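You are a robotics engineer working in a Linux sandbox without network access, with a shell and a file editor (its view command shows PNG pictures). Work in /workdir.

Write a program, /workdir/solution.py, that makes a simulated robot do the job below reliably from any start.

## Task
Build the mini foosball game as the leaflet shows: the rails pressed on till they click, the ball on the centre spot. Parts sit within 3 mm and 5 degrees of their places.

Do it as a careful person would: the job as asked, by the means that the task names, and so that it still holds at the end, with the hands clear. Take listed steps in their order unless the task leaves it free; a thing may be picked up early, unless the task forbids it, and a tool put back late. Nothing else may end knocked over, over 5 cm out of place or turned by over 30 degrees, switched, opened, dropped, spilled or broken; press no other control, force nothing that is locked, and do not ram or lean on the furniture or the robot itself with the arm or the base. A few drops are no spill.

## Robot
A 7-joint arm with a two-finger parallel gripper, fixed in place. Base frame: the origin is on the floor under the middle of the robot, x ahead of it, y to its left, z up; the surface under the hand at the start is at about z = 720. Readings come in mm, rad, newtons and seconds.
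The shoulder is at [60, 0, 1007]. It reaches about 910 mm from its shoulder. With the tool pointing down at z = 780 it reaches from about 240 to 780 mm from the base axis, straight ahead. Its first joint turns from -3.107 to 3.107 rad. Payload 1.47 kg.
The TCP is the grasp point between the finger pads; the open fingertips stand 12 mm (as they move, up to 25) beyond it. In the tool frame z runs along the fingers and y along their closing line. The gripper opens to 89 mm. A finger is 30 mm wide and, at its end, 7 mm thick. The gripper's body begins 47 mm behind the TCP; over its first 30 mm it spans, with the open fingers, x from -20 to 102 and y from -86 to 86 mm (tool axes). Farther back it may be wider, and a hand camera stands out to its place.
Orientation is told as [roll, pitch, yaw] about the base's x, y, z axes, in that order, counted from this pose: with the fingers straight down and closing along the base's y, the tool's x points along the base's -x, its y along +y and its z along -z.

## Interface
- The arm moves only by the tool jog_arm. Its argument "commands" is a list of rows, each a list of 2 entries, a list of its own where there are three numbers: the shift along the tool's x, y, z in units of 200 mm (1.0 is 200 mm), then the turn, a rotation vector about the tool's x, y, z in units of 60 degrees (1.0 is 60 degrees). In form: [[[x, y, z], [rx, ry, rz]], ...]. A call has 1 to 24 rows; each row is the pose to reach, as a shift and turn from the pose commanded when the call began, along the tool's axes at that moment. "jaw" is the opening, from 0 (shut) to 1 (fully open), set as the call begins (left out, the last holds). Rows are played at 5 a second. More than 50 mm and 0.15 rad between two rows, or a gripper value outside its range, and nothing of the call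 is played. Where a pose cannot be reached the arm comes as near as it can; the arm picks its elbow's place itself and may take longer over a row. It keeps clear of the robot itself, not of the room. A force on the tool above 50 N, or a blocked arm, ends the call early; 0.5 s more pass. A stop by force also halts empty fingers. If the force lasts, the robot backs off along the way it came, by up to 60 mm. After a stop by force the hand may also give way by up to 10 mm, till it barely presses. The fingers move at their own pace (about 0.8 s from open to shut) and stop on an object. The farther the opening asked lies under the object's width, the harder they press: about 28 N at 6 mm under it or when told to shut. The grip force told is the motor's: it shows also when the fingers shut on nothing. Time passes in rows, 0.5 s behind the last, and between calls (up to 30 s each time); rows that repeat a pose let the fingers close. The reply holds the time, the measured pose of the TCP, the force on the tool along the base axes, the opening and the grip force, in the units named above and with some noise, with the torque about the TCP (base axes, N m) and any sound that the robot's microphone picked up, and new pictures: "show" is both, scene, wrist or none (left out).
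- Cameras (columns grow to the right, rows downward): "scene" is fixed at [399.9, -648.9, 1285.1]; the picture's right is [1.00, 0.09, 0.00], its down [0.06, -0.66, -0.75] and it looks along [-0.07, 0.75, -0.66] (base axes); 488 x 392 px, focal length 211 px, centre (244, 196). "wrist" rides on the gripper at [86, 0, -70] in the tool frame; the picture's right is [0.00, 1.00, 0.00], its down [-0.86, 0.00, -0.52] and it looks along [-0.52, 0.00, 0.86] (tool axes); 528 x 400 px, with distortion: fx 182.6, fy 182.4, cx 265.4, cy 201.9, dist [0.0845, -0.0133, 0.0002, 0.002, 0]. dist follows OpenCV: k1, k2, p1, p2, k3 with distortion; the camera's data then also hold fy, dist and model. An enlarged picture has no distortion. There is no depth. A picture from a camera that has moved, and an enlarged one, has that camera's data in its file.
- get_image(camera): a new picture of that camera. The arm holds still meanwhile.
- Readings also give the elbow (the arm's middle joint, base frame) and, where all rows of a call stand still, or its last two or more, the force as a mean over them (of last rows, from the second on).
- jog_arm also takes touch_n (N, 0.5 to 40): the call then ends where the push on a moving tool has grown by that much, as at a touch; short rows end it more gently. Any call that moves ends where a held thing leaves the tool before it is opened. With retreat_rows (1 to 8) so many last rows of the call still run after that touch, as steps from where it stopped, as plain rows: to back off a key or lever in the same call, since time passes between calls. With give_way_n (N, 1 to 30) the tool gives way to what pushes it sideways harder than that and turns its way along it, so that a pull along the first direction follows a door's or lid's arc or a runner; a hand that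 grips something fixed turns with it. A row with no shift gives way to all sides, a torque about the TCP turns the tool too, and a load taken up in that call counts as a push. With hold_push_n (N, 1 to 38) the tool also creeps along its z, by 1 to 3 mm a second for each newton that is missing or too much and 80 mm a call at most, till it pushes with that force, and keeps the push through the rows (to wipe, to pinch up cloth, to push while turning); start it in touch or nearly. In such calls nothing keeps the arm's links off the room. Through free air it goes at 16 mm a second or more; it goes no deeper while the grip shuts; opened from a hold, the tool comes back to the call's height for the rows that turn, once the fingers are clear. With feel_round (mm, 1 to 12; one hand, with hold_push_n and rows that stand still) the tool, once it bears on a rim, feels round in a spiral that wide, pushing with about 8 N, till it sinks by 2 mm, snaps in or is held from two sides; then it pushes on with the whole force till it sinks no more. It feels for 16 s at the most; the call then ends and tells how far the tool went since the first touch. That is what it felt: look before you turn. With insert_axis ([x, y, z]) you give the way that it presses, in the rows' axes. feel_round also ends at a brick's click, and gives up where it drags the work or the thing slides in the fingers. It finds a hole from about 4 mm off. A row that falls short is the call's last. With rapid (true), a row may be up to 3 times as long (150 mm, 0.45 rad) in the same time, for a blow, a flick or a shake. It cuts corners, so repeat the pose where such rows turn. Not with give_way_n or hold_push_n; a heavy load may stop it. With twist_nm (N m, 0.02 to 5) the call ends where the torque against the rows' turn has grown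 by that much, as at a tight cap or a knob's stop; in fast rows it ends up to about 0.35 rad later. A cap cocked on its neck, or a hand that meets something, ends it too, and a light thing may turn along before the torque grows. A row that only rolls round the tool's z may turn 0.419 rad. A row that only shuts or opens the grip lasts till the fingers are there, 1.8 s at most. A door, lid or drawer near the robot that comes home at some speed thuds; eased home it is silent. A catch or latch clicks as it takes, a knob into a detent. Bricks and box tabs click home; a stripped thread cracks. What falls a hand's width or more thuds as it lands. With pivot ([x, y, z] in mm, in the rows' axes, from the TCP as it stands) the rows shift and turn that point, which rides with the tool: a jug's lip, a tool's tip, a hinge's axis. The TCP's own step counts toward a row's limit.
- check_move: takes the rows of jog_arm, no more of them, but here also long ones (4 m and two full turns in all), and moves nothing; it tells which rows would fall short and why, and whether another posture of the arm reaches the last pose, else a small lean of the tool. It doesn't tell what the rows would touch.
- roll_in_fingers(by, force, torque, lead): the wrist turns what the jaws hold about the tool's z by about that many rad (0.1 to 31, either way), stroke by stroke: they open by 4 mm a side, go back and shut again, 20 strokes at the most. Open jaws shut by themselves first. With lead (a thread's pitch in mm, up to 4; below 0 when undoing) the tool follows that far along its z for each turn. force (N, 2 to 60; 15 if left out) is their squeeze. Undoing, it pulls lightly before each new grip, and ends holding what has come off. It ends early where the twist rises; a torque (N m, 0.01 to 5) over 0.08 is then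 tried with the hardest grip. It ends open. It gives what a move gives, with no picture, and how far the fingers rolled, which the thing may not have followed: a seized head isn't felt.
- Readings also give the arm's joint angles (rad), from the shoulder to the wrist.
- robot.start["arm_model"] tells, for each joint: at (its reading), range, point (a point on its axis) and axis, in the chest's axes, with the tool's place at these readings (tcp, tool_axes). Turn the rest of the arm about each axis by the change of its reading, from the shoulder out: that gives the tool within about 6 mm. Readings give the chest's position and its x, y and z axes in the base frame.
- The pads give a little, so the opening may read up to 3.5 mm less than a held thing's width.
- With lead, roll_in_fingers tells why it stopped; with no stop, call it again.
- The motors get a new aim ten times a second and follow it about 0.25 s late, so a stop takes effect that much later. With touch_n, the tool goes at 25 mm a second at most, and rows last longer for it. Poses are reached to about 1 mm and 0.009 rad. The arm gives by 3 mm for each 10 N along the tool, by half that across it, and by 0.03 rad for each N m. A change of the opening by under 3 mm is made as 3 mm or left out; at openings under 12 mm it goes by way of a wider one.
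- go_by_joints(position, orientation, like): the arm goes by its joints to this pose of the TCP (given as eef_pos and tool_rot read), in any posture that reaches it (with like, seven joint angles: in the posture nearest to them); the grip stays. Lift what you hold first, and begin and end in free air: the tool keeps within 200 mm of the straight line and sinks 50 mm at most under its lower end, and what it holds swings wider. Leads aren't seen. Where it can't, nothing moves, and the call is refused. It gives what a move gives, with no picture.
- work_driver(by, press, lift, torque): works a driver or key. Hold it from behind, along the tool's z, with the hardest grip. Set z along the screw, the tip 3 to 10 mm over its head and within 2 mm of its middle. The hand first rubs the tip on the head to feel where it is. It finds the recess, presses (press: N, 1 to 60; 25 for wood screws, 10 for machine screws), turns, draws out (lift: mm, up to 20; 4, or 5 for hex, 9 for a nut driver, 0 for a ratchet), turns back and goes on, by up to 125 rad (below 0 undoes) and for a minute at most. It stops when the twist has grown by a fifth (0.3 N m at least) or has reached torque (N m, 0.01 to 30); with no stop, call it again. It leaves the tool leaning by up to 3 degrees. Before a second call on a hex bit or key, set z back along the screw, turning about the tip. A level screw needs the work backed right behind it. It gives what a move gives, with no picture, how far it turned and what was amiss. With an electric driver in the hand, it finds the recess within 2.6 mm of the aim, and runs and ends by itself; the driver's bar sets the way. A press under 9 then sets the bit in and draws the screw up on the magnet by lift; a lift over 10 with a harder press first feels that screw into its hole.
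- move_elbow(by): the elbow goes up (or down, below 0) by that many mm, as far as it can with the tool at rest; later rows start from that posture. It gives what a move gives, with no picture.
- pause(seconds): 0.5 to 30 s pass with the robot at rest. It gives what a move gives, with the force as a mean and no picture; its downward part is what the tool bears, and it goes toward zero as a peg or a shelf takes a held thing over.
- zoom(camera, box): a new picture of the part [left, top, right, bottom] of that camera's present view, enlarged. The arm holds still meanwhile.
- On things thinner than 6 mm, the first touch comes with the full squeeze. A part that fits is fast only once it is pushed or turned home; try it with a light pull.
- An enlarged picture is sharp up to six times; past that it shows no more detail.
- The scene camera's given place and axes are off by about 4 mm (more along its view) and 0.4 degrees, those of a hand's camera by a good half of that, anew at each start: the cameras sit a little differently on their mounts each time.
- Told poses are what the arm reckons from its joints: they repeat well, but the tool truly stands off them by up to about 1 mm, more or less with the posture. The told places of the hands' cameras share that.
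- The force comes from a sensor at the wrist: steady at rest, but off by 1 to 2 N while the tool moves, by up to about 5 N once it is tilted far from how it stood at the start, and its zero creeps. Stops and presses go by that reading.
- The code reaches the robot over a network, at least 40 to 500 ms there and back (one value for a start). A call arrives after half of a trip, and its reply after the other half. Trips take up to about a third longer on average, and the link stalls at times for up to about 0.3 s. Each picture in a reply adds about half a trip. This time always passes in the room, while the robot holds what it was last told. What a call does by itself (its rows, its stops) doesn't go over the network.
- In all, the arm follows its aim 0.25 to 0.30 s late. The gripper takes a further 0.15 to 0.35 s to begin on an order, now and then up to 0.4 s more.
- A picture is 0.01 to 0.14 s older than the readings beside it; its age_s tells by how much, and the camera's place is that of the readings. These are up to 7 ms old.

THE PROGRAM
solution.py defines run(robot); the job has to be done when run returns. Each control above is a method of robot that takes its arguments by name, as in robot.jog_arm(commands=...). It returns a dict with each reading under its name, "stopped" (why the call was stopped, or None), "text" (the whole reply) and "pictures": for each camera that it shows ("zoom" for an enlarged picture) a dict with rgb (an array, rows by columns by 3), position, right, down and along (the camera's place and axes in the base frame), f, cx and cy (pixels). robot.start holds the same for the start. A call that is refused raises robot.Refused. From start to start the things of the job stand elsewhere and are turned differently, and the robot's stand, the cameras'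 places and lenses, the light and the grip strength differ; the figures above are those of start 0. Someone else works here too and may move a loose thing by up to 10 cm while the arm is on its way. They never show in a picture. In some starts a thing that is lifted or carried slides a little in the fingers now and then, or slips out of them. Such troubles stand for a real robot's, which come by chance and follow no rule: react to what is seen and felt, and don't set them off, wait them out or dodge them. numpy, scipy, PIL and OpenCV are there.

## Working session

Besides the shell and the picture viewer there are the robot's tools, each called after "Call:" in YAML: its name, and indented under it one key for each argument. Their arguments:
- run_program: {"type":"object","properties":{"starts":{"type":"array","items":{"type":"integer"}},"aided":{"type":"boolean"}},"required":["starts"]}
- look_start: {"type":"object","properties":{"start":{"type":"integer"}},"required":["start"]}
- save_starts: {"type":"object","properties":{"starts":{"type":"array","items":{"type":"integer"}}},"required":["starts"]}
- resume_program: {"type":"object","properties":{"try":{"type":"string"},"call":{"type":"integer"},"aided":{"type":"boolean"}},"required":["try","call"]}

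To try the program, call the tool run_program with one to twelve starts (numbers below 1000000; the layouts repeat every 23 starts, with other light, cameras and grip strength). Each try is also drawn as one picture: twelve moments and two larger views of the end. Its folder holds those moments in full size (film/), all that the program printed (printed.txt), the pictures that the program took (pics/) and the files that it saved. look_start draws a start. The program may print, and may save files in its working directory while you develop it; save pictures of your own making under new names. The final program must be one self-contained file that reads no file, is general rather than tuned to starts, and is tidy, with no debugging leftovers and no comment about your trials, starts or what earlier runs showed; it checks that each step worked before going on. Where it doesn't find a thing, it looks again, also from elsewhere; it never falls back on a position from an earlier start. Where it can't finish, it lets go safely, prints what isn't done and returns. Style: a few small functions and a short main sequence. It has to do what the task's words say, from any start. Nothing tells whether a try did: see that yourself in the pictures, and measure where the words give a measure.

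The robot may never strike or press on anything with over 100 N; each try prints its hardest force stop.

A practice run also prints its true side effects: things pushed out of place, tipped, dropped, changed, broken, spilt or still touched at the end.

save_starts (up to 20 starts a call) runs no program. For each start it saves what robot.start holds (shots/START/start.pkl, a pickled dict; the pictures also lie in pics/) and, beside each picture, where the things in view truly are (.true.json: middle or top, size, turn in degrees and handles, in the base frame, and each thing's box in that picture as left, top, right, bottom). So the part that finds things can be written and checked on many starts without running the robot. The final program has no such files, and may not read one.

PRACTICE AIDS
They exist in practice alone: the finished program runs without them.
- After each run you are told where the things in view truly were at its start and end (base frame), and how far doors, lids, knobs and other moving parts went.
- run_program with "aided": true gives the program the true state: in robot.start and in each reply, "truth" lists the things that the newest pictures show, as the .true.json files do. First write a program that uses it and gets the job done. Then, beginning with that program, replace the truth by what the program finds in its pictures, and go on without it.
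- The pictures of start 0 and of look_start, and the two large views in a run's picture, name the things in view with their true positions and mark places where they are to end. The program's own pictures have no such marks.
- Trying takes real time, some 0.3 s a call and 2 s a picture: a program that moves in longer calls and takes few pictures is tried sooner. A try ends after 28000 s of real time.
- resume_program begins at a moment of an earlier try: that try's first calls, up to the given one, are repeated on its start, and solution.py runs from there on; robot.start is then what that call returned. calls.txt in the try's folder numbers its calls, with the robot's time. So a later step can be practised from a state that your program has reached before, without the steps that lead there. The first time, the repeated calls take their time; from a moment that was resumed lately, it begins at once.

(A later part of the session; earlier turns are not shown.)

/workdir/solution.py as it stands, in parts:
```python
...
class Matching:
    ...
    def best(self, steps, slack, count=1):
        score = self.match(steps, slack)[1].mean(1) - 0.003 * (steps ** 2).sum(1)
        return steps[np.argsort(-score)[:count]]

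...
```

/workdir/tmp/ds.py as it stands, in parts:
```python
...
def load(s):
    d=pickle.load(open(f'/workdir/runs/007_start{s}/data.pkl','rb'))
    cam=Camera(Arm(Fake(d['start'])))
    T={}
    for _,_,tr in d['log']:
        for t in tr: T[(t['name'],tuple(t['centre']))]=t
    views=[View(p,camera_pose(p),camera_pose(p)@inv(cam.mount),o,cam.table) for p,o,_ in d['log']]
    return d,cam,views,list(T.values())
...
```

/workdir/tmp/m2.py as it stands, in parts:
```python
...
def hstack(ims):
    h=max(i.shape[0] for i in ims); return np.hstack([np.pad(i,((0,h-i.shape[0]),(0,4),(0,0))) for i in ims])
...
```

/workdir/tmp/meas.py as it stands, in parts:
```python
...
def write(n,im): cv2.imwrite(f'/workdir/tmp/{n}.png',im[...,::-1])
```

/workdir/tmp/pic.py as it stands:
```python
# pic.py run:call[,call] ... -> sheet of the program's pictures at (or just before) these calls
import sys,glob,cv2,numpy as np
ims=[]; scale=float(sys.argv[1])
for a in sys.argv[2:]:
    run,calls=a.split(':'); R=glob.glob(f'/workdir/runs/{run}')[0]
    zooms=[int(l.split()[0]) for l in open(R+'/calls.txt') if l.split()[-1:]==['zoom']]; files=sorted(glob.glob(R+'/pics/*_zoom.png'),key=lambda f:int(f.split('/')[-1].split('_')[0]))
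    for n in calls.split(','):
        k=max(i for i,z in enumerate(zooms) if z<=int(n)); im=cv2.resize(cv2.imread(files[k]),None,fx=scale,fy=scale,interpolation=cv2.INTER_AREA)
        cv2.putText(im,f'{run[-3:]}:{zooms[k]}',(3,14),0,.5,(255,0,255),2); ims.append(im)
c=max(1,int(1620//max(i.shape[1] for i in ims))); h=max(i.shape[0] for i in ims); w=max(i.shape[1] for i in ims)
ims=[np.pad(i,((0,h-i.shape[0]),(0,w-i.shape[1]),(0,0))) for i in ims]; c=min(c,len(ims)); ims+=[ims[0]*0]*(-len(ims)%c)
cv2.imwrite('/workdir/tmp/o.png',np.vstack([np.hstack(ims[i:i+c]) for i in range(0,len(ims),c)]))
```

View /workdir/tmp/a.png

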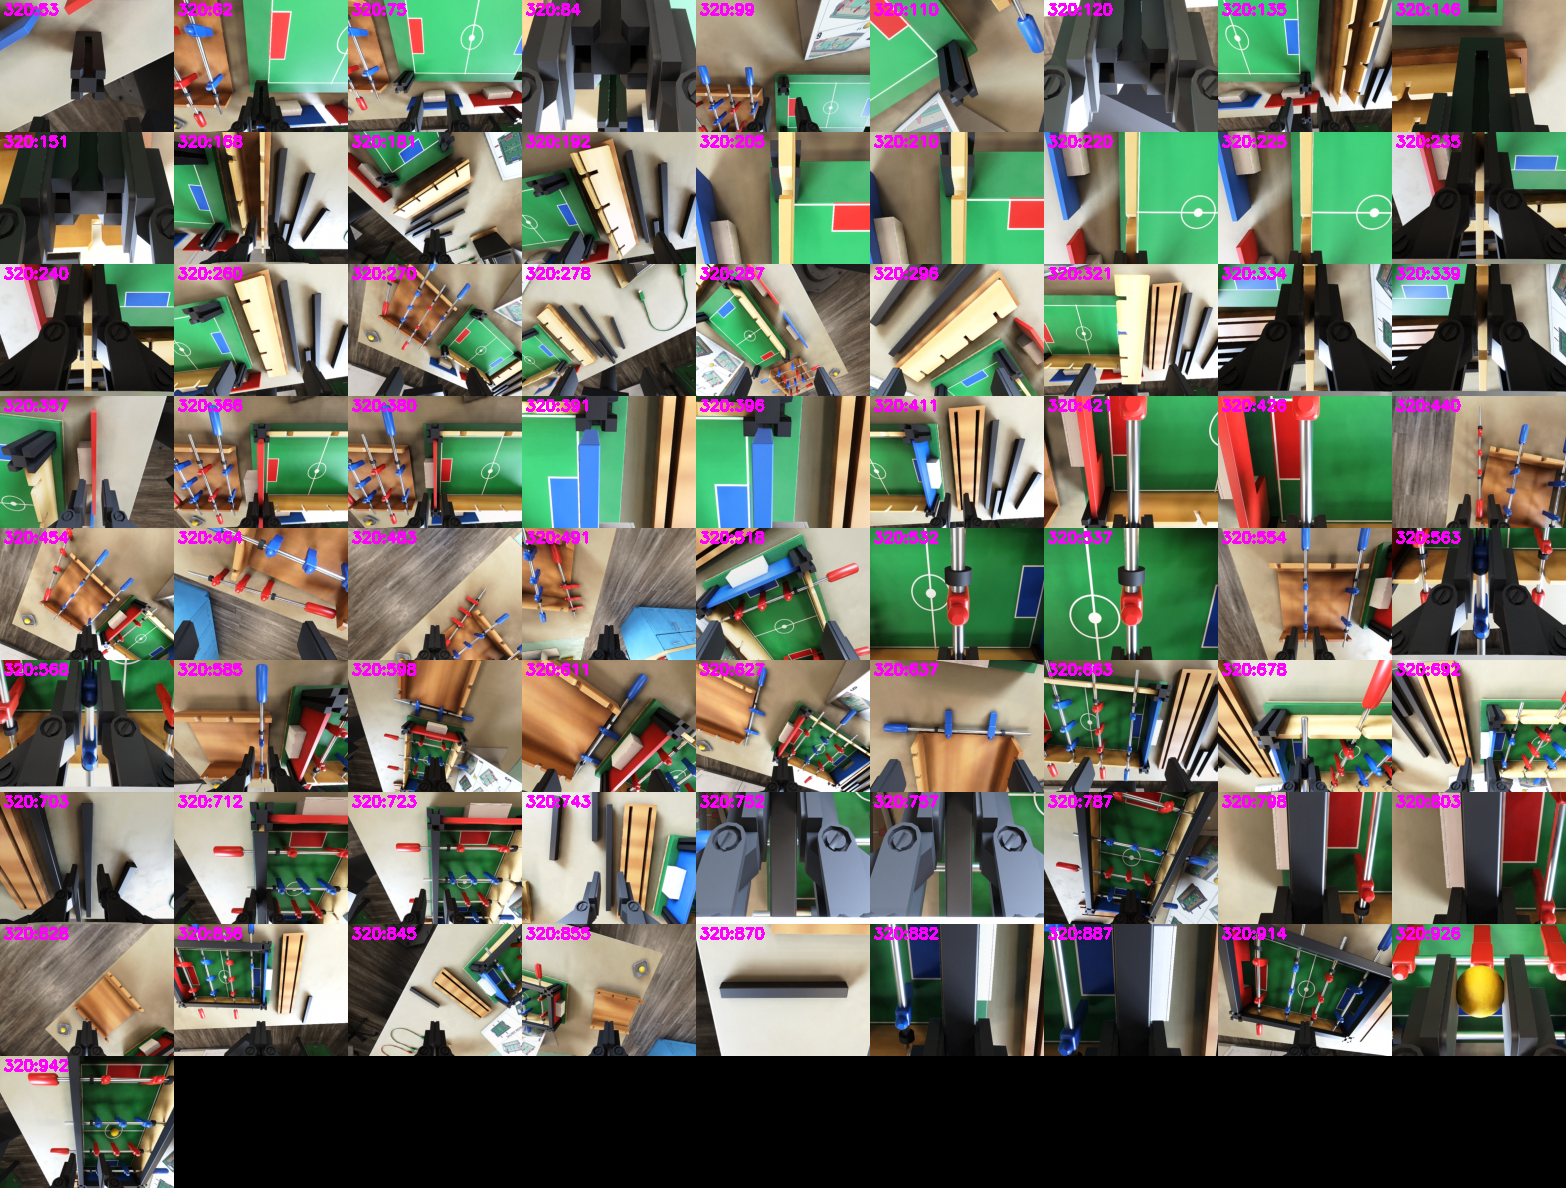

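Call:
run_program:
  starts: [324,335,336,337,338,339,340,341,342,343,344,345]

```text
start 324: the program ran to its end; ended at 1201 s after 588 calls; force stops 0; side effects: none; picture: runs/037_start324/film.png
truly, at the start (base frame, mm): game board middle [513.0, 160.0, 732.0], turned -92.0 degrees; corner post middle [316.0, 331.0, 762.0], turned -13.0 degrees; corner post middle [298.0, 383.0, 762.0], turned 1.0 degrees; corner post middle [333.0, -115.0, 762.0], turned -129.0 degrees; corner post middle [296.0, -44.0, 762.0], turned 119.0 degrees; side wall middle [534.0, -59.0, 754.0], turned -2.0 degrees; red goal wall middle [347.0, 47.0, 750.0], turned 86.0 degrees; side wall middle [533.0, -103.0, 754.0], turned -2.0 degrees; blue goal wall middle [364.0, 255.0, 750.0], turned -90.0 degrees; red two-player rod middle [479.0, 478.0, 758.0], turned -100.0 degrees; blue three-player rod middle [531.0, 523.0, 758.0], turned 80.0 degrees; red three-player rod middle [498.0, 584.0, 758.0], turned -100.0 degrees; blue two-player rod middle [511.0, 417.0, 758.0], turned 80.0 degrees; small ball middle [303.0, 593.0, 734.0], turned -102.0 degrees; long rail middle [441.0, -175.0, 728.0], turned -3.0 degrees; short rail middle [375.0, -257.0, 728.0], turned 0.0 degrees
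truly, at the end (base frame, mm): game board middle [513.0, 160.0, 732.0], turned -92.0 degrees; corner post middle [596.0, 10.0, 770.0], turned -92.0 degrees; corner post middle [421.0, 16.0, 770.0], turned -92.0 degrees; corner post middle [605.0, 304.0, 770.0], turned -92.0 degrees; corner post middle [431.0, 310.0, 770.0], turned 178.0 degrees; side wall middle [600.0, 157.0, 774.0], turned 88.0 degrees; red goal wall middle [518.0, 318.0, 774.0], turned -2.0 degrees; side wall middle [426.0, 163.0, 774.0], turned 88.0 degrees; blue goal wall middle [507.0, 3.0, 774.0], turned 178.0 degrees; red two-player rod middle [495.0, 265.0, 776.0], turned -92.0 degrees; blue three-player rod middle [536.0, 194.0, 776.0], turned 88.0 degrees; red three-player rod middle [491.0, 126.0, 776.0], turned -92.0 degrees; blue two-player rod middle [531.0, 54.0, 776.0], turned 88.0 degrees; small ball middle [513.0, 160.0, 753.0], turned -164.0 degrees; long rail middle [600.0, 157.0, 804.0], turned 88.0 degrees; short rail middle [508.0, 13.0, 804.0], turned -2.0 degrees

start 335: the program ran to its end; ended at 1274 s after 638 calls; force stops 0; side effects: none; picture: runs/037_start335/film.png
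truly, at the start (base frame, mm): game board middle [407.0, 473.0, 732.0], turned -45.0 degrees; corner post middle [122.0, 402.0, 762.0], turned -15.0 degrees; corner post middle [335.0, 222.0, 762.0], turned -17.0 degrees; corner post middle [288.0, 245.0, 762.0], turned 42.0 degrees; corner post middle [408.0, 131.0, 762.0], turned -29.0 degrees; side wall middle [525.0, 288.0, 754.0], turned 45.0 degrees; red goal wall middle [372.0, 300.0, 750.0], turned -35.0 degrees; side wall middle [556.0, 257.0, 754.0], turned 45.0 degrees; blue goal wall middle [208.0, 416.0, 750.0], turned -41.0 degrees; red two-player rod middle [186.0, 644.0, 758.0], turned -43.0 degrees; blue three-player rod middle [175.0, 712.0, 758.0], turned 137.0 degrees; red three-player rod middle [106.0, 718.0, 758.0], turned -43.0 degrees; blue two-player rod middle [254.0, 639.0, 758.0], turned 137.0 degrees; small ball middle [-56.0, 642.0, 734.0], turned -43.0 degrees; long rail middle [589.0, 204.0, 728.0], turned 41.0 degrees; short rail middle [588.0, 84.0, 728.0], turned 45.0 degrees
truly, at the end (base frame, mm): game board middle [407.0, 473.0, 732.0], turned -45.0 degrees; corner post middle [241.0, 515.0, 770.0], turned -45.0 degrees; corner post middle [364.0, 639.0, 770.0], turned 45.0 degrees; corner post middle [450.0, 308.0, 770.0], turned 45.0 degrees; corner post middle [573.0, 431.0, 770.0], turned -45.0 degrees; side wall middle [469.0, 535.0, 774.0], turned 135.0 degrees; red goal wall middle [295.0, 584.0, 774.0], turned 45.0 degrees; side wall middle [346.0, 411.0, 774.0], turned 135.0 degrees; blue goal wall middle [519.0, 361.0, 774.0], turned -135.0 degrees; red two-player rod middle [318.0, 533.0, 776.0], turned -45.0 degrees; blue three-player rod middle [399.0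, 514.0, 776.0], turned 135.0 degrees; red three-player rod middle [418.0, 434.0, 776.0], turned -45.0 degrees; blue two-player rod middle [497.0, 415.0, 776.0], turned 135.0 degrees; small ball middle [407.0, 473.0, 753.0], turned -88.0 degrees; long rail middle [469.0, 535.0, 804.0], turned 135.0 degrees; short rail middle [512.0, 369.0, 804.0], turned 45.0 degrees

start 336: the program ran to its end; ended at 1663 s after 766 calls; force stops 0; side effects: none; picture: runs/037_start336/film.png
truly, at the start (base frame, mm): game board middle [363.0, 439.0, 732.0], turned -50.0 degrees; corner post middle [121.0, 360.0, 762.0], turned -36.0 degrees; corner post middle [201.0, 248.0, 762.0], turned -115.0 degrees; corner post middle [327.0, 178.0, 762.0], turned 124.0 degrees; corner post middle [265.0, 206.0, 762.0], turned -41.0 degrees; side wall middle [496.0, 266.0, 754.0], turned 42.0 degrees; red goal wall middle [321.0, 263.0, 750.0], turned -41.0 degrees; side wall middle [525.0, 233.0, 754.0], turned 42.0 degrees; blue goal wall middle [187.0, 382.0, 750.0], turned -37.0 degrees; red two-player rod middle [106.0, 570.0, 758.0], turned -45.0 degrees; blue three-player rod middle [98.0, 639.0, 758.0], turned 135.0 degrees; red three-player rod middle [30.0, 647.0, 758.0], turned -45.0 degrees; blue two-player rod middle [175.0, 563.0, 758.0], turned 135.0 degrees; small ball middle [-83.0, 620.0, 734.0], turned -48.0 degrees; long rail middle [523.0, 154.0, 728.0], turned 40.0 degrees; short rail middle [553.0, 38.0, 728.0], turned 54.0 degrees
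truly, at the end (base frame, mm): game board middle [363.0, 439.0, 732.0], turned -50.0 degrees; corner post middle [202.0, 495.0, 770.0], turned -50.0 degrees; corner post middle [525.0, 383.0, 770.0], turned -140.0 degrees; corner post middle [335.0, 608.0, 770.0], turned 130.0 degrees; corner post middle [392.0, 271.0, 770.0], turned -50.0 degrees; side wall middle [430.0, 496.0, 774.0], turned 130.0 degrees; red goal wall middle [261.0, 559.0, 774.0], turned 40.0 degrees; side wall middle [297.0, 383.0, 774.0], turned 130.0 degrees; blue goal wall middle [465.0, 319.0, 774.0], turned -140.0 degrees; red two-player rod middle [279.0, 506.0, 776.0], turned -50.0 degrees; blue three-player rod middle [358.0, 481.0, 776.0], turned 130.0 degrees; red three-player rod middle [370.0, 399.0, 776.0], turned -50.0 degrees; blue two-player rod middle [448.0, 373.0, 776.0], turned 130.0 degrees; small ball middle [363.0, 439.0, 753.0], turned -97.0 degrees; long rail middle [430.0, 496.0, 804.0], turned 130.0 degrees; short rail middle [458.0, 327.0, 804.0], turned 40.0 degrees

start 337: the program ran to its end; ended at 1067 s after 620 calls; force stops 0; side effects: none; picture: runs/037_start337/film.png
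truly, at the start (base frame, mm): game board middle [316.0, 536.0, 732.0], turned -48.0 degrees; corner post middle [-88.0, 573.0, 762.0], turned -128.0 degrees; corner post middle [170.0, 337.0, 762.0], turned 47.0 degrees; corner post middle [8.0, 530.0, 762.0], turned -62.0 degrees; corner post middle [318.0, 174.0, 762.0], turned -57.0 degrees; side wall middle [439.0, 339.0, 754.0], turned 42.0 degrees; red goal wall middle [268.0, 350.0, 750.0], turned -54.0 degrees; side wall middle [469.0, 306.0, 754.0], turned 42.0 degrees; blue goal wall middle [135.0, 476.0, 750.0], turned -36.0 degrees; red two-player rod middle [72.0, 671.0, 758.0], turned -45.0 degrees; blue three-player rod middle [65.0, 740.0, 758.0], turned 135.0 degrees; red three-player rod middle [-4.0, 748.0, 758.0], turned -45.0 degrees; blue two-player rod middle [141.0, 663.0, 758.0], turned 135.0 degrees; small ball middle [-123.0, 735.0, 734.0], turned -60.0 degrees; long rail middle [488.0, 246.0, 728.0], turned 43.0 degrees; short rail middle [544.0, 124.0, 728.0], turned 60.0 degrees
truly, at the end (base frame, mm): game board middle [316.0, 536.0, 732.0], turned -48.0 degrees; corner post middle [153.0, 587.0, 770.0], turned -138.0 degrees; corner post middle [479.0, 486.0, 770.0], turned 42.0 degrees; corner post middle [282.0, 704.0, 770.0], turned -48.0 degrees; corner post middle [350.0, 369.0, 770.0], turned -48.0 degrees; side wall middle [381.0, 595.0, 774.0], turned 132.0 degrees; red goal wall middle [210.0, 653.0, 774.0], turned 42.0 degrees; side wall middle [251.0, 478.0, 774.0], turned 132.0 degrees; blue goal wall middle [421.0, 419.0, 774.0], turned -138.0 degrees; red two-player rod middle [230.0, 600.0, 776.0], turned -48.0 degrees; blue three-player rod middle [309.0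, 577.0, 776.0], turned 132.0 degrees; red three-player rod middle [323.0, 496.0, 776.0], turned -48.0 degrees; blue two-player rod middle [402.0, 473.0, 776.0], turned 132.0 degrees; small ball middle [316.0, 536.0, 753.0], turned -49.0 degrees; long rail middle [381.0, 595.0, 804.0], turned -48.0 degrees; short rail middle [217.0, 645.0, 804.0], turned 42.0 degrees

start 338: the program ran to its end; ended at 1569 s after 666 calls; force stops 0; side effects: none; picture: runs/037_start338/film.png
truly, at the start (base frame, mm): game board middle [525.0, 207.0, 732.0], turned -88.0 degrees; corner post middle [358.0, 504.0, 762.0], turned -75.0 degrees; corner post middle [305.0, 267.0, 762.0], turned -113.0 degrees; corner post middle [300.0, 64.0, 762.0], turned 51.0 degrees; corner post middle [315.0, 130.0, 762.0], turned -44.0 degrees; side wall middle [467.0, -26.0, 754.0], turned -2.0 degrees; red goal wall middle [374.0, 99.0, 750.0], turned -91.0 degrees; side wall middle [465.0, -70.0, 754.0], turned -2.0 degrees; blue goal wall middle [378.0, 340.0, 750.0], turned -86.0 degrees; red two-player rod middle [548.0, 524.0, 758.0], turned -68.0 degrees; blue three-player rod middle [568.0, 590.0, 758.0], turned 112.0 degrees; red three-player rod middle [508.0, 624.0, 758.0], turned -68.0 degrees; blue two-player rod middle [608.0, 490.0, 758.0], turned 112.0 degrees; small ball middle [325.0, 592.0, 734.0], turned -64.0 degrees; long rail middle [419.0, -118.0, 728.0], turned -1.0 degrees; short rail middle [394.0, -223.0, 728.0], turned 0.0 degrees
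truly, at the end (base frame, mm): game board middle [525.0, 207.0, 732.0], turned -88.0 degrees; corner post middle [431.0, 350.0, 770.0], turned -88.0 degrees; corner post middle [619.0, 64.0, 770.0], turned -178.0 degrees; corner post middle [606.0, 358.0, 770.0], turned 92.0 degrees; corner post middle [445.0, 57.0, 770.0], turned -88.0 degrees; side wall middle [612.0, 211.0, 774.0], turned 93.0 degrees; red goal wall middle [517.0, 365.0, 774.0], turned 2.0 degrees; side wall middle [438.0, 204.0, 774.0], turned 93.0 degrees; blue goal wall middle [532.0, 50.0, 774.0], turned -178.0 degrees; red two-player rod middle [499.0, 311.0, 776.0], turned -88.0 degrees; blue three-player rod middle [546.0, 243.0, 776.0], turned 92.0 degrees; red three-player rod middle [505.0, 172.0, 776.0], turned -88.0 degrees; blue two-player rod middle [552.0, 104.0, 776.0], turned 92.0 degrees; small ball middle [525.0, 207.0, 753.0], turned -92.0 degrees; long rail middle [438.0, 204.0, 804.0], turned 93.0 degrees; short rail middle [532.0, 60.0, 804.0], turned 2.0 degrees

start 339: the program ran to its end; ended at 1011 s after 589 calls; force stops 0; side effects: none; picture: runs/037_start339/film.png
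truly, at the start (base frame, mm): game board middle [516.0, 46.0, 732.0], turned -88.0 degrees; corner post middle [346.0, 428.0, 762.0], turned 113.0 degrees; corner post middle [316.0, -60.0, 762.0], turned -170.0 degrees; corner post middle [287.0, 156.0, 762.0], turned -80.0 degrees; corner post middle [291.0, -126.0, 762.0], turned -35.0 degrees; side wall middle [473.0, -181.0, 754.0], turned 1.0 degrees; red goal wall middle [371.0, -53.0, 750.0], turned -89.0 degrees; side wall middle [474.0, -225.0, 754.0], turned 1.0 degrees; blue goal wall middle [357.0, 195.0, 750.0], turned -100.0 degrees; red two-player rod middle [511.0, 384.0, 758.0], turned -103.0 degrees; blue three-player rod middle [566.0, 427.0, 758.0], turned 77.0 degrees; red three-player rod middle [622.0, 505.0, 747.0], turned 81.0 degrees; blue two-player rod middle [541.0, 322.0, 758.0], turned 77.0 degrees; long rail middle [430.0, -265.0, 728.0], turned 0.0 degrees; short rail middle [349.0, -377.0, 728.0], turned -180.0 degrees; long rail middle [454.0, -326.0, 728.0], turned 6.0 degrees
truly, at the end (base frame, mm): game board middle [516.0, 46.0, 732.0], turned -88.0 degrees; corner post middle [609.0, -98.0, 770.0], turned 2.0 degrees; corner post middle [435.0, -104.0, 770.0], turned -178.0 degrees; corner post middle [424.0, 189.0, 770.0], turned -88.0 degrees; corner post middle [598.0, 197.0, 770.0], turned 2.0 degrees; side wall middle [604.0, 50.0, 774.0], turned 92.0 degrees; red goal wall middle [511.0, 204.0, 774.0], turned 2.0 degrees; side wall middle [429.0, 42.0, 774.0], turned 92.0 degrees; blue goal wall middle [522.0, -111.0, 774.0], turned -178.0 degrees; red two-player rod middle [492.0, 151.0, 776.0], turned -87.0 degrees; blue three-player rod middle [537.0,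 82.0, 776.0], turned 93.0 degrees; red three-player rod middle [497.0, 11.0, 776.0], turned -87.0 degrees; blue two-player rod middle [542.0, -58.0, 776.0], turned 93.0 degrees; small ball middle [516.0, 46.0, 753.0], turned -144.0 degrees; long rail middle [604.0, 50.0, 804.0], turned 92.0 degrees; short rail middle [511.0, 193.0, 804.0], turned -178.0 degrees

start 340: the program ran to its end; ended at 1074 s after 618 calls; force stops 0; side effects: none; picture: runs/037_start340/film.png
truly, at the start (base frame, mm): game board middle [512.0, 4.0, 732.0], turned -87.0 degrees; corner post middle [306.0, 177.0, 762.0], turned 77.0 degrees; corner post middle [300.0, -244.0, 762.0], turned -82.0 degrees; corner post middle [292.0, -165.0, 762.0], turned -158.0 degrees; corner post middle [330.0, 257.0, 762.0], turned -171.0 degrees; side wall middle [484.0, -228.0, 754.0], turned -1.0 degrees; red goal wall middle [352.0, -88.0, 750.0], turned -85.0 degrees; side wall middle [484.0, -272.0, 754.0], turned -1.0 degrees; blue goal wall middle [361.0, 117.0, 750.0], turned -91.0 degrees; red two-player rod middle [490.0, 326.0, 758.0], turned -94.0 degrees; blue three-player rod middle [537.0, 377.0, 758.0], turned 86.0 degrees; red three-player rod middle [498.0, 434.0, 758.0], turned -94.0 degrees; blue two-player rod middle [529.0, 269.0, 758.0], turned 86.0 degrees; long rail middle [472.0, -321.0, 728.0], turned -1.0 degrees; short rail middle [409.0, -434.0, 728.0], turned 176.0 degrees; long rail middle [459.0, -380.0, 728.0], turned 0.0 degrees
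truly, at the end (base frame, mm): game board middle [512.0, 4.0, 732.0], turned -87.0 degrees; corner post middle [432.0, -147.0, 770.0], turned 2.0 degrees; corner post middle [606.0, -139.0, 770.0], turned -87.0 degrees; corner post middle [419.0, 147.0, 770.0], turned -87.0 degrees; corner post middle [593.0, 155.0, 770.0], turned -177.0 degrees; side wall middle [600.0, 8.0, 774.0], turned 93.0 degrees; red goal wall middle [504.0, 161.0, 774.0], turned 3.0 degrees; side wall middle [426.0, 0.0, 774.0], turned 93.0 degrees; blue goal wall middle [519.0, -154.0, 774.0], turned -177.0 degrees; red two-player rod middle [487.0, 108.0, 776.0], turned -88.0 degrees; blue three-player rod middle [532.0, 40.0, 776.0], turned 92.0 degrees; red three-player rod middle [493.0, -32.0, 776.0], turned -87.0 degrees; blue two-player rod middle [539.0, -100.0, 776.0], turned 93.0 degrees; small ball middle [512.0, 4.0, 753.0], turned -147.0 degrees; long rail middle [600.0, 8.0, 804.0], turned 93.0 degrees; short rail middle [505.0, 151.0, 804.0], turned -177.0 degrees

start 341: the program ran to its end; ended at 1113 s after 616 calls; force stops 0; side effects: none; picture: runs/037_start341/film.png
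truly, at the start (base frame, mm): game board middle [365.0, 447.0, 732.0], turned -51.0 degrees; corner post middle [149.0, 354.0, 762.0], turned -73.0 degrees; corner post middle [72.0, 477.0, 762.0], turned -85.0 degrees; corner post middle [266.0, 216.0, 762.0], turned 84.0 degrees; corner post middle [315.0, 155.0, 762.0], turned 177.0 degrees; side wall middle [493.0, 251.0, 754.0], turned 47.0 degrees; red goal wall middle [292.0, 260.0, 750.0], turned -43.0 degrees; side wall middle [525.0, 221.0, 754.0], turned 47.0 degrees; blue goal wall middle [180.0, 403.0, 750.0], turned -51.0 degrees; red two-player rod middle [126.0, 639.0, 758.0], turned -59.0 degrees; blue three-player rod middle [135.0, 707.0, 758.0], turned 121.0 degrees; red three-player rod middle [70.0, 731.0, 758.0], turned -59.0 degrees; blue two-player rod middle [191.0, 615.0, 758.0], turned 121.0 degrees; small ball middle [-80.0, 612.0, 734.0], turned -65.0 degrees; long rail middle [524.0, 162.0, 728.0], turned 45.0 degrees; short rail middle [611.0, 83.0, 728.0], turned -129.0 degrees
truly, at the end (base frame, mm): game board middle [365.0, 447.0, 732.0], turned -51.0 degrees; corner post middle [525.0, 387.0, 770.0], turned -141.0 degrees; corner post middle [389.0, 278.0, 770.0], turned -141.0 degrees; corner post middle [341.0, 616.0, 770.0], turned 129.0 degrees; corner post middle [205.0, 507.0, 770.0], turned -141.0 degrees; side wall middle [433.0, 501.0, 774.0], turned 129.0 degrees; red goal wall middle [266.0, 570.0, 774.0], turned 39.0 degrees; side wall middle [297.0, 393.0, 774.0], turned 129.0 degrees; blue goal wall middle [463.0, 323.0, 774.0], turned -141.0 degrees; red two-player rod middle [282.0, 515.0, 776.0], turned -51.0 degrees; blue three-player rod middle [359.0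, 487.0, 776.0], turned 129.0 degrees; red three-player rod middle [370.0, 406.0, 776.0], turned -51.0 degrees; blue two-player rod middle [447.0, 378.0, 776.0], turned 129.0 degrees; small ball middle [365.0, 447.0, 753.0], turned -120.0 degrees; long rail middle [433.0, 501.0, 804.0], turned -51.0 degrees; short rail middle [272.0, 561.0, 804.0], turned -141.0 degrees

start 342: the program ran to its end; ended at 1022 s after 588 calls; force stops 0; side effects: none; picture: runs/037_start342/film.png
truly, at the start (base frame, mm): game board middle [420.0, 422.0, 732.0], turned -44.0 degrees; corner post middle [70.0, 424.0, 762.0], turned 97.0 degrees; corner post middle [338.0, 157.0, 762.0], turned -59.0 degrees; corner post middle [180.0, 292.0, 762.0], turned 73.0 degrees; corner post middle [458.0, 64.0, 762.0], turned -93.0 degrees; side wall middle [550.0, 235.0, 754.0], turned 45.0 degrees; red goal wall middle [350.0, 235.0, 750.0], turned -36.0 degrees; side wall middle [581.0, 203.0, 754.0], turned 45.0 degrees; blue goal wall middle [200.0, 384.0, 750.0], turned 119.0 degrees; red two-player rod middle [182.0, 634.0, 758.0], turned -62.0 degrees; blue three-player rod middle [194.0, 702.0, 758.0], turned 118.0 degrees; red three-player rod middle [171.0, 775.0, 751.0], turned 126.0 degrees; blue two-player rod middle [245.0, 607.0, 758.0], turned 118.0 degrees; small ball middle [-36.0, 618.0, 734.0], turned -47.0 degrees; long rail middle [624.0, 175.0, 728.0], turned 50.0 degrees; short rail middle [554.0, -42.0, 728.0], turned 160.0 degrees
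truly, at the end (base frame, mm): game board middle [420.0, 422.0, 732.0], turned -44.0 degrees; corner post middle [465.0, 257.0, 770.0], turned 46.0 degrees; corner post middle [376.0, 587.0, 770.0], turned -44.0 degrees; corner post middle [586.0, 382.0, 770.0], turned 46.0 degrees; corner post middle [254.0, 462.0, 770.0], turned -44.0 degrees; side wall middle [481.0, 485.0, 774.0], turned 136.0 degrees; red goal wall middle [307.0, 531.0, 774.0], turned 46.0 degrees; side wall middle [360.0, 359.0, 774.0], turned 136.0 degrees; blue goal wall middle [532.0, 311.0, 774.0], turned -134.0 degrees; red two-player rod middle [331.0, 479.0, 776.0], turned -44.0 degrees; blue three-player rod middle [411.0, 462.0, 776.0], turned 136.0 degrees; red three-player rod middle [430.0, 382.0, 776.0], turned -44.0 degrees; blue two-player rod middle [511.0, 364.0, 776.0], turned 136.0 degrees; small ball middle [420.0, 422.0, 753.0], turned -88.0 degrees; long rail middle [481.0, 485.0, 804.0], turned 136.0 degrees; short rail middle [315.0, 524.0, 804.0], turned -134.0 degrees

start 343: the program ran to its end; ended at 1038 s after 583 calls; force stops 0; side effects: none; picture: runs/037_start343/film.png
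truly, at the start (base frame, mm): game board middle [395.0, 480.0, 732.0], turned -50.0 degrees; corner post middle [133.0, 451.0, 762.0], turned -60.0 degrees; corner post middle [248.0, 322.0, 762.0], turned -166.0 degrees; corner post middle [345.0, 242.0, 762.0], turned -130.0 degrees; corner post middle [424.0, 130.0, 762.0], turned 102.0 degrees; side wall middle [528.0, 297.0, 754.0], turned 45.0 degrees; red goal wall middle [353.0, 300.0, 750.0], turned -44.0 degrees; side wall middle [559.0, 266.0, 754.0], turned 45.0 degrees; blue goal wall middle [218.0, 437.0, 750.0], turned -45.0 degrees; red two-player rod middle [170.0, 668.0, 758.0], turned -52.0 degrees; blue three-player rod middle [171.0, 737.0, 758.0], turned 128.0 degrees; red three-player rod middle [142.0, 828.0, 747.0], turned -40.0 degrees; blue two-player rod middle [238.0, 652.0, 758.0], turned 128.0 degrees; small ball middle [-67.0, 654.0, 734.0], turned -10.0 degrees; long rail middle [579.0, 229.0, 728.0], turned -134.0 degrees; short rail middle [618.0, 84.0, 728.0], turned 37.0 degrees
truly, at the end (base frame, mm): game board middle [395.0, 480.0, 732.0], turned -50.0 degrees; corner post middle [367.0, 649.0, 770.0], turned -49.0 degrees; corner post middle [234.0, 537.0, 770.0], turned -140.0 degrees; corner post middle [556.0, 424.0, 770.0], turned -50.0 degrees; corner post middle [423.0, 312.0, 770.0], turned 130.0 degrees; side wall middle [462.0, 537.0, 774.0], turned 130.0 degrees; red goal wall middle [293.0, 600.0, 774.0], turned 40.0 degrees; side wall middle [329.0, 424.0, 774.0], turned 130.0 degrees; blue goal wall middle [496.0, 359.0, 774.0], turned -140.0 degrees; red two-player rod middle [311.0, 547.0, 776.0], turned -50.0 degrees; blue three-player rod middle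 [389.0, 522.0, 776.0], turned 130.0 degrees; red three-player rod middle [402.0, 441.0, 776.0], turned -50.0 degrees; blue two-player rod middle [479.0, 414.0, 776.0], turned 130.0 degrees; small ball middle [395.0, 480.0, 753.0], turned -58.0 degrees; long rail middle [462.0, 537.0, 804.0], turned 130.0 degrees; short rail middle [300.0, 592.0, 804.0], turned 40.0 degrees

start 344: the program ran to its end; ended at 958 s after 573 calls; force stops 0; side effects: none; picture: runs/037_start344/film.png
truly, at the start (base frame, mm): game board middle [356.0, 434.0, 732.0], turned -48.0 degrees; corner post middle [122.0, 501.0, 762.0], turned -38.0 degrees; corner post middle [170.0, 330.0, 762.0], turned 5.0 degrees; corner post middle [364.0, 92.0, 762.0], turned -126.0 degrees; corner post middle [58.0, 516.0, 762.0], turned -25.0 degrees; side wall middle [507.0, 256.0, 754.0], turned 40.0 degrees; red goal wall middle [299.0, 253.0, 750.0], turned -51.0 degrees; side wall middle [536.0, 223.0, 754.0], turned 40.0 degrees; blue goal wall middle [183.0, 402.0, 750.0], turned -45.0 degrees; red two-player rod middle [175.0, 688.0, 758.0], turned -39.0 degrees; blue three-player rod middle [160.0, 755.0, 758.0], turned 141.0 degrees; red three-player rod middle [91.0, 755.0, 758.0], turned -39.0 degrees; blue two-player rod middle [244.0, 687.0, 758.0], turned 141.0 degrees; small ball middle [-90.0, 611.0, 734.0], turned -68.0 degrees; long rail middle [522.0, 136.0, 728.0], turned 46.0 degrees; short rail middle [549.0, 38.0, 728.0], turned 47.0 degrees
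truly, at the end (base frame, mm): game board middle [356.0, 434.0, 732.0], turned -48.0 degrees; corner post middle [192.0, 484.0, 770.0], turned -48.0 degrees; corner post middle [390.0, 267.0, 770.0], turned -48.0 degrees; corner post middle [519.0, 384.0, 770.0], turned -138.0 degrees; corner post middle [321.0, 602.0, 770.0], turned -47.0 degrees; side wall middle [421.0, 493.0, 774.0], turned 132.0 degrees; red goal wall middle [249.0, 550.0, 774.0], turned 43.0 degrees; side wall middle [292.0, 375.0, 774.0], turned 132.0 degrees; blue goal wall middle [462.0, 317.0, 774.0], turned -138.0 degrees; red two-player rod middle [269.0, 497.0, 776.0], turned -48.0 degrees; blue three-player rod middle [349.0, 475.0, 776.0], turned 132.0 degrees; red three-player rod middle [364.0, 394.0, 776.0], turned -48.0 degrees; blue two-player rod middle [443.0, 371.0, 776.0], turned 132.0 degrees; small ball middle [356.0, 434.0, 753.0], turned -111.0 degrees; long rail middle [421.0, 493.0, 804.0], turned 132.0 degrees; short rail middle [256.0, 542.0, 804.0], turned 43.0 degrees

start 345: the program ran to its end; ended at 1055 s after 581 calls; force stops 0; side effects: none; picture: runs/037_start345/film.png
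truly, at the start (base frame, mm): game board middle [551.0, 156.0, 732.0], turned -83.0 degrees; corner post middle [366.0, 381.0, 762.0], turned -63.0 degrees; corner post middle [300.0, 31.0, 762.0], turned -37.0 degrees; corner post middle [394.0, 175.0, 762.0], turned 71.0 degrees; corner post middle [300.0, -44.0, 762.0], turned -98.0 degrees; side wall middle [485.0, -69.0, 754.0], turned 1.0 degrees; red goal wall middle [370.0, 50.0, 750.0], turned -90.0 degrees; side wall middle [485.0, -113.0, 754.0], turned 1.0 degrees; blue goal wall middle [323.0, 257.0, 750.0], turned -86.0 degrees; red two-player rod middle [522.0, 452.0, 758.0], turned -86.0 degrees; blue three-player rod middle [561.0, 509.0, 758.0], turned 94.0 degrees; red three-player rod middle [514.0, 560.0, 758.0], turned -86.0 degrees; blue two-player rod middle [568.0, 401.0, 758.0], turned 94.0 degrees; small ball middle [318.0, 573.0, 734.0], turned -109.0 degrees; long rail middle [426.0, -172.0, 728.0], turned 4.0 degrees; short rail middle [400.0, -250.0, 728.0], turned 3.0 degrees
truly, at the end (base frame, mm): game board middle [551.0, 156.0, 732.0], turned -83.0 degrees; corner post middle [446.0, 291.0, 770.0], turned -83.0 degrees; corner post middle [619.0, 313.0, 770.0], turned 7.0 degrees; corner post middle [656.0, 21.0, 770.0], turned 7.0 degrees; corner post middle [483.0, -1.0, 770.0], turned -83.0 degrees; side wall middle [637.0, 166.0, 774.0], turned 97.0 degrees; red goal wall middle [530.0, 312.0, 774.0], turned 7.0 degrees; side wall middle [464.0, 145.0, 774.0], turned 97.0 degrees; blue goal wall middle [570.0, 0.0, 774.0], turned -173.0 degrees; red two-player rod middle [516.0, 257.0, 776.0], turned -83.0 degrees; blue three-player rod middle [568.0, 193.0, 776.0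], turned 97.0 degrees; red three-player rod middle [535.0, 118.0, 776.0], turned -83.0 degrees; blue two-player rod middle [585.0, 54.0, 776.0], turned 97.0 degrees; small ball middle [551.0, 156.0, 753.0], turned -164.0 degrees; long rail middle [464.0, 145.0, 804.0], turned 97.0 degrees; short rail middle [569.0, 10.0, 804.0], turned 7.0 degrees
```

```bash
cd /workdir; cat > tmp/e37.py <<'E'
import numpy as np
# board; 4 posts; side, red goal, side, blue goal; red2, blue3, red3, blue2; ball; long, short rail  (x y yaw)
D={324:"513 160 -92;596 10 -92;421 16 -92;605 304 -92;431 310 178;600 157 88;518 318 -2;426 163 88;507 3 178;495 265 -92;536 194 88;491 126 -92;531 54 88;513 160 0;600 157 88;508 13 -2",
335:"407 473 -45;241 515 -45;364 639 45;450 308 45;573 431 -45;469 535 135;295 584 45;346 411 135;519 361 -135;318 533 -45;399 514 135;418 434 -45;497 415 135;407 473 0;469 535 135;512 369 45",
336:"363 439 -50;202 495 -50;525 383 -140;335 608 130;392 271 -50;430 496 130;261 559 40;297 383 130;465 319 -140;279 506 -50;358 481 130;370 399 -50;448 373 130;363 439 0;430 496 130;458 327 40",
337:"316 536 -48;153 587 -138;479 486 42;282 704 -48;350 369 -48;381 595 132;210 653 42;251 478 132;421 419 -138;230 600 -48;309 577 132;323 496 -48;402 473 132;316 536 0;381 595 -48;217 645 42",
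338:"525 207 -88;431 350 -88;619 64 -178;606 358 92;445 57 -88;612 211 93;517 365 2;438 204 93;532 50 -178;499 311 -88;546 243 92;505 172 -88;552 104 92;525 207 0;438 204 93;532 60 2",
339:"516 46 -88;609 -98 2;435 -104 -178;424 189 -88;598 197 2;604 50 92;511 204 2;429 42 92;522 -111 -178;492 151 -87;537 82 93;497 11 -87;542 -58 93;516 46 0;604 50 92;511 193 -178",
340:"512 4 -87;432 -147 2;606 -139 -87;419 147 -87;593 155 -177;600 8 93;504 161 3;426 0 93;519 -154 -177;487 108 -88;532 40 92;493 -32 -87;539 -100 93;512 4 0;600 8 93;505 151 -177",
341:"365 447 -51;525 387 -141;389 278 -141;341 616 129;205 507 -141;433 501 129;266 570 39;297 393 129;463 323 -141;282 515 -51;359 487 129;370 406 -51;447 378 129;365 447 0;433 501 -51;272 561 -141",
342:"420 422 -44;465 257 46;376 587 -44;586 382 46;254 462 -44;481 485 136;307 531 46;360 359 136;532 311 -134;331 479 -44;411 462 136;430 382 -44;511 364 136;420 422 0;481 485 136;315 524 -134",
343:"395 480 -50;367 649 -49;234 537 -140;556 424 -50;423 312 130;462 537 130;293 600 40;329 424 130;496 359 -140;311 547 -50;389 522 130;402 441 -50;479 414 130;395 480 0;462 537 130;300 592 40",
344:"356 434 -48;192 484 -48;390 267 -48;519 384 -138;321 602 -47;421 493 132;249 550 43;292 375 132;462 317 -138;269 497 -48;349 475 132;364 394 -48;443 371 132;356 434 0;421 493 132;256 542 43",
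345:"551 156 -83;446 291 -83;619 313 7;656 21 7;483 -1 -83;637 166 97;530 312 7;464 145 97;570 0 -173;516 257 -83;568 193 97;535 118 -83;585 54 97;551 156 0;464 145 97;569 10 7"}
N=['post']*4+['side','redG','side','blueG','red2','blue3','red3','blue2','ball','long','short']
P={'post':[(a*147,b*87) for a in(-1,1) for b in(-1,1)],'side':[(0,87),(0,-87)],'long':[(0,87),(0,-87)],'short':[(147,0),(-147,0)],'redG':[(-157.5,0)],'blueG':[(157.5,0)],
'red2':[(-105,-22)],'blue3':[(-35,22)],'red3':[(35,-22)],'blue2':[(105,22)],'ball':[(0,0)]}
Y={'post':(0,90),'side':(0,180),'long':(0,180),'short':(90,180),'redG':(90,360),'blueG':(-90,360),'red2':(0,360),'red3':(0,360),'blue2':(180,360),'blue3':(180,360)}
for s,t in D.items():
    r=np.array([list(map(float,e.split())) for e in t.split(';')]); best=None
    for a in r[0,2]+np.linspace(-.5,.5,21):   # the board's turn is told in whole degrees
        c,n=np.cos(np.radians(a)),np.sin(np.radians(a)); q=(r[1:,:2]-r[0,:2])@np.array([[c,-n],[n,c]])
        e=np.array([min(np.linalg.norm(p-np.array(P[k]),axis=1)) for k,p in zip(N,q)])
        if best is None or (e[:4]**2).sum()<(best[:4]**2).sum(): best=e
    y=[abs((v-r[0,2]-Y[k][0]+Y[k][1]/2)%Y[k][1]-Y[k][1]/2) for k,v in zip(N,r[1:,2]) if k in Y]
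    print(s,'worst %.1f mm (%s)'%(best.max(),N[best.argmax()]),'ball %.1f'%best[12],'worst turn %.0f'%max(y))
E
python3 tmp/e37.py; python3 - <<'E'
import glob,cv2,numpy as np
ims=[]
for R in sorted(glob.glob('/workdir/runs/037_*')):
    fs=sorted(glob.glob(R+'/pics/*_zoom.png'),key=lambda f:int(f.split('/')[-1].split('_')[0]))[-14:-2]
    import json
    fs=[f for f in fs if json.load(open(f[:-4]+'.json'))['f']<330 and json.load(open(f[:-4]+'.json'))['position'][2]>950]
    im=cv2.resize(cv2.imread(fs[-1]),(400,303),interpolation=cv2.INTER_AREA); cv2.putText(im,R[-3:],(3,18),0,.6,(255,0,255),2); ims.append(im)
cv2.imwrite('/workdir/tmp/o.png',np.vstack([np.hstack(ims[i:i+4]) for i in range(0,12,4)]))
E
wc -c runs/037_*/printed.txt | tail -1; cmp solution.py runs/037_start345/solution.py && echo same; awk 'length>120' solution.py | wc -l; grep -nE "open\(|pickle|truth|imwrite" solution.py
```

```text
324 worst 1.2 mm (red3) ball 0.0 worst turn 0
335 worst 2.1 mm (red3) ball 0.0 worst turn 0
336 worst 1.5 mm (red3) ball 0.0 worst turn 0
337 worst 1.2 mm (red2) ball 0.0 worst turn 0
338 worst 1.3 mm (redG) ball 0.0 worst turn 1
339 worst 2.2 mm (red2) ball 0.0 worst turn 1
340 worst 1.7 mm (red2) ball 0.0 worst turn 1
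341 worst 1.6 mm (blue3) ball 0.0 worst turn 0
342 worst 1.6 mm (red2) ball 0.0 worst turn 0
343 worst 2.4 mm (red3) ball 0.0 worst turn 1
344 worst 1.3 mm (short) ball 0.0 worst turn 1
345 worst 1.5 mm (red3) ball 0.0 worst turn 0
0 total
same
0
```

View /workdir/tmp/o.png

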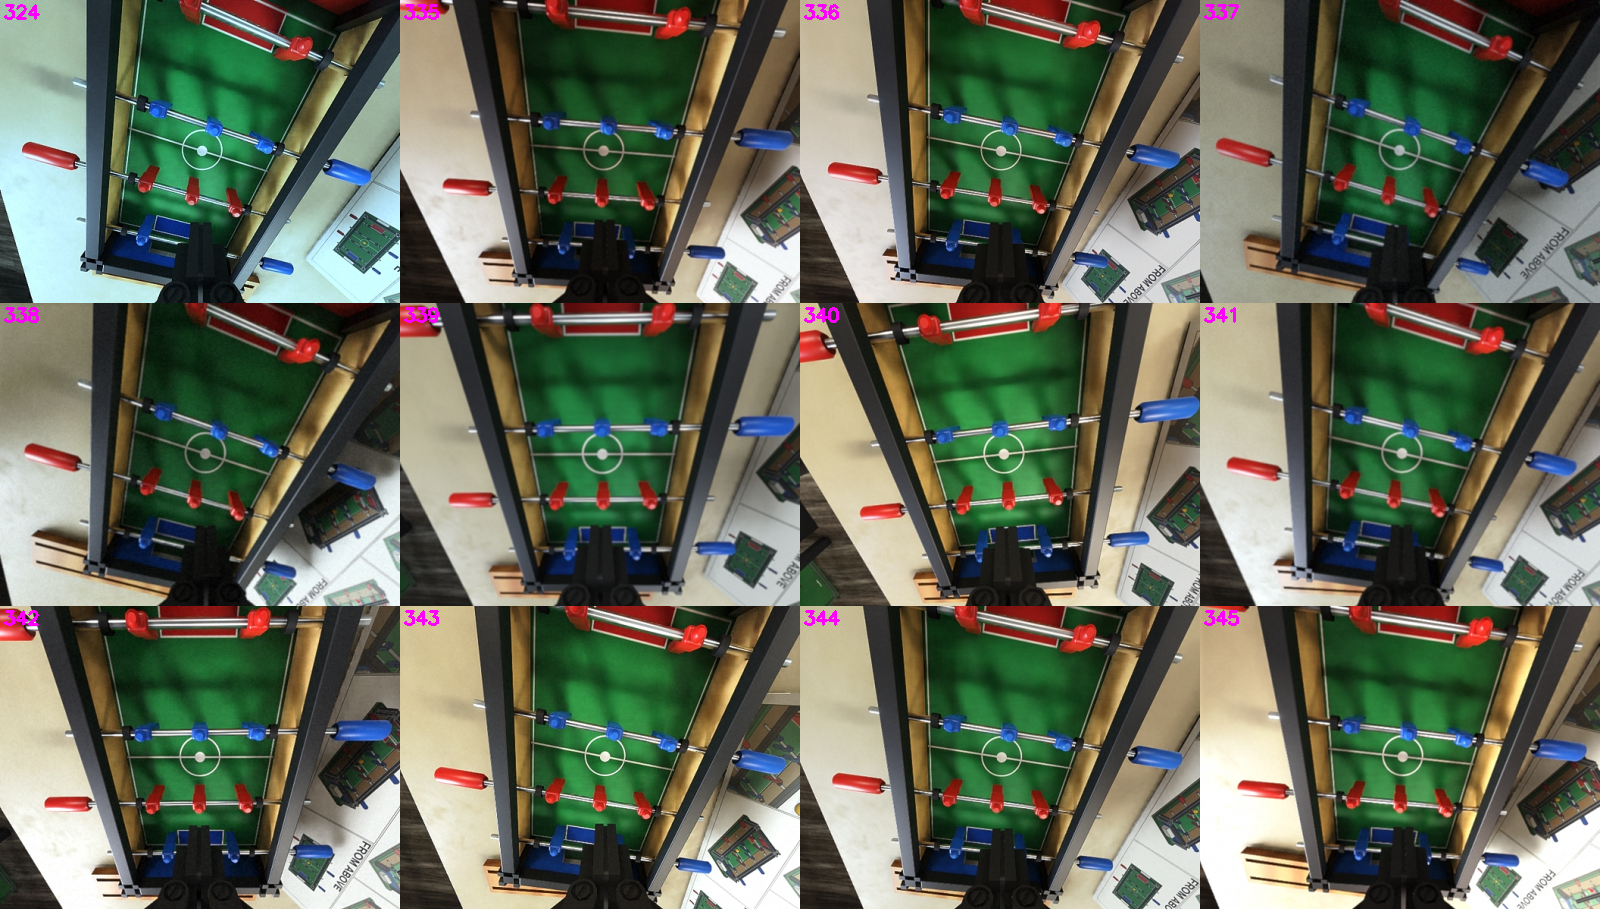

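```bash
cd /workdir; python3 - <<'E'
import glob,cv2,json,numpy as np
ims=[]
for R in sorted(glob.glob('/workdir/runs/037_*')):
    fs=sorted(glob.glob(R+'/pics/*_zoom.png'),key=lambda f:int(f.split('/')[-1].split('_')[0]))[-14:-2]
    fs=[f for f in fs if json.load(open(f[:-4]+'.json'))['f']<330 and json.load(open(f[:-4]+'.json'))['position'][2]>950]
    im=cv2.resize(cv2.imread(fs[-2]),(400,303),interpolation=cv2.INTER_AREA); cv2.putText(im,R[-3:],(3,18),0,.6,(255,0,255),2); ims.append(im)
cv2.imwrite('/workdir/tmp/a.png',np.vstack([np.hstack(ims[i:i+4]) for i in range(0,12,4)]))
# recovery looks: wide pictures taken from high up after the first survey
out=[]
for R in sorted(glob.glob('/workdir/runs/037_*')):
    z=[int(l.split()[0]) for l in open(R+'/calls.txt') if l.split()[-1:]==['zoom']]
    fs=sorted(glob.glob(R+'/pics/*_zoom.png'),key=lambda f:int(f.split('/')[-1].split('_')[0]))
    J=[json.load(open(f[:-4]+'.json')) for f in fs]
    hi=[c for c,j in zip(z[21:],J[21:]) if j['f']<330 and j['position'][2]>1005]
    groups=[]
    for c in hi:
        if groups and c-groups[-1][-1]<7: groups[-1].append(c)
        else: groups.append([c])
    groups=[g for g in groups if len(g)>=3]; print(R[-3:],[(g[0],len(g)) for g in groups])
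    for g in groups:
        k=z.index(g[0]); e=z.index(g[-1]); out.append(f"{R.split('/')[-1]}:{z[k-4]},{z[k-2]},{z[k+1]},{z[e+2]}")
open('/workdir/tmp/c0.txt','w').write(' '.join(out))
E
python3 tmp/pic.py 0.38 $(cat tmp/c0.txt); cp tmp/o.png tmp/b.png
```

```text
324 []
335 [(287, 5)]
336 [(295, 5), (409, 5), (563, 5), (603, 5), (682, 5)]
337 [(487, 5)]
338 [(203, 5), (437, 5)]
339 []
340 []
341 []
342 []
343 []
344 []
345 []
```

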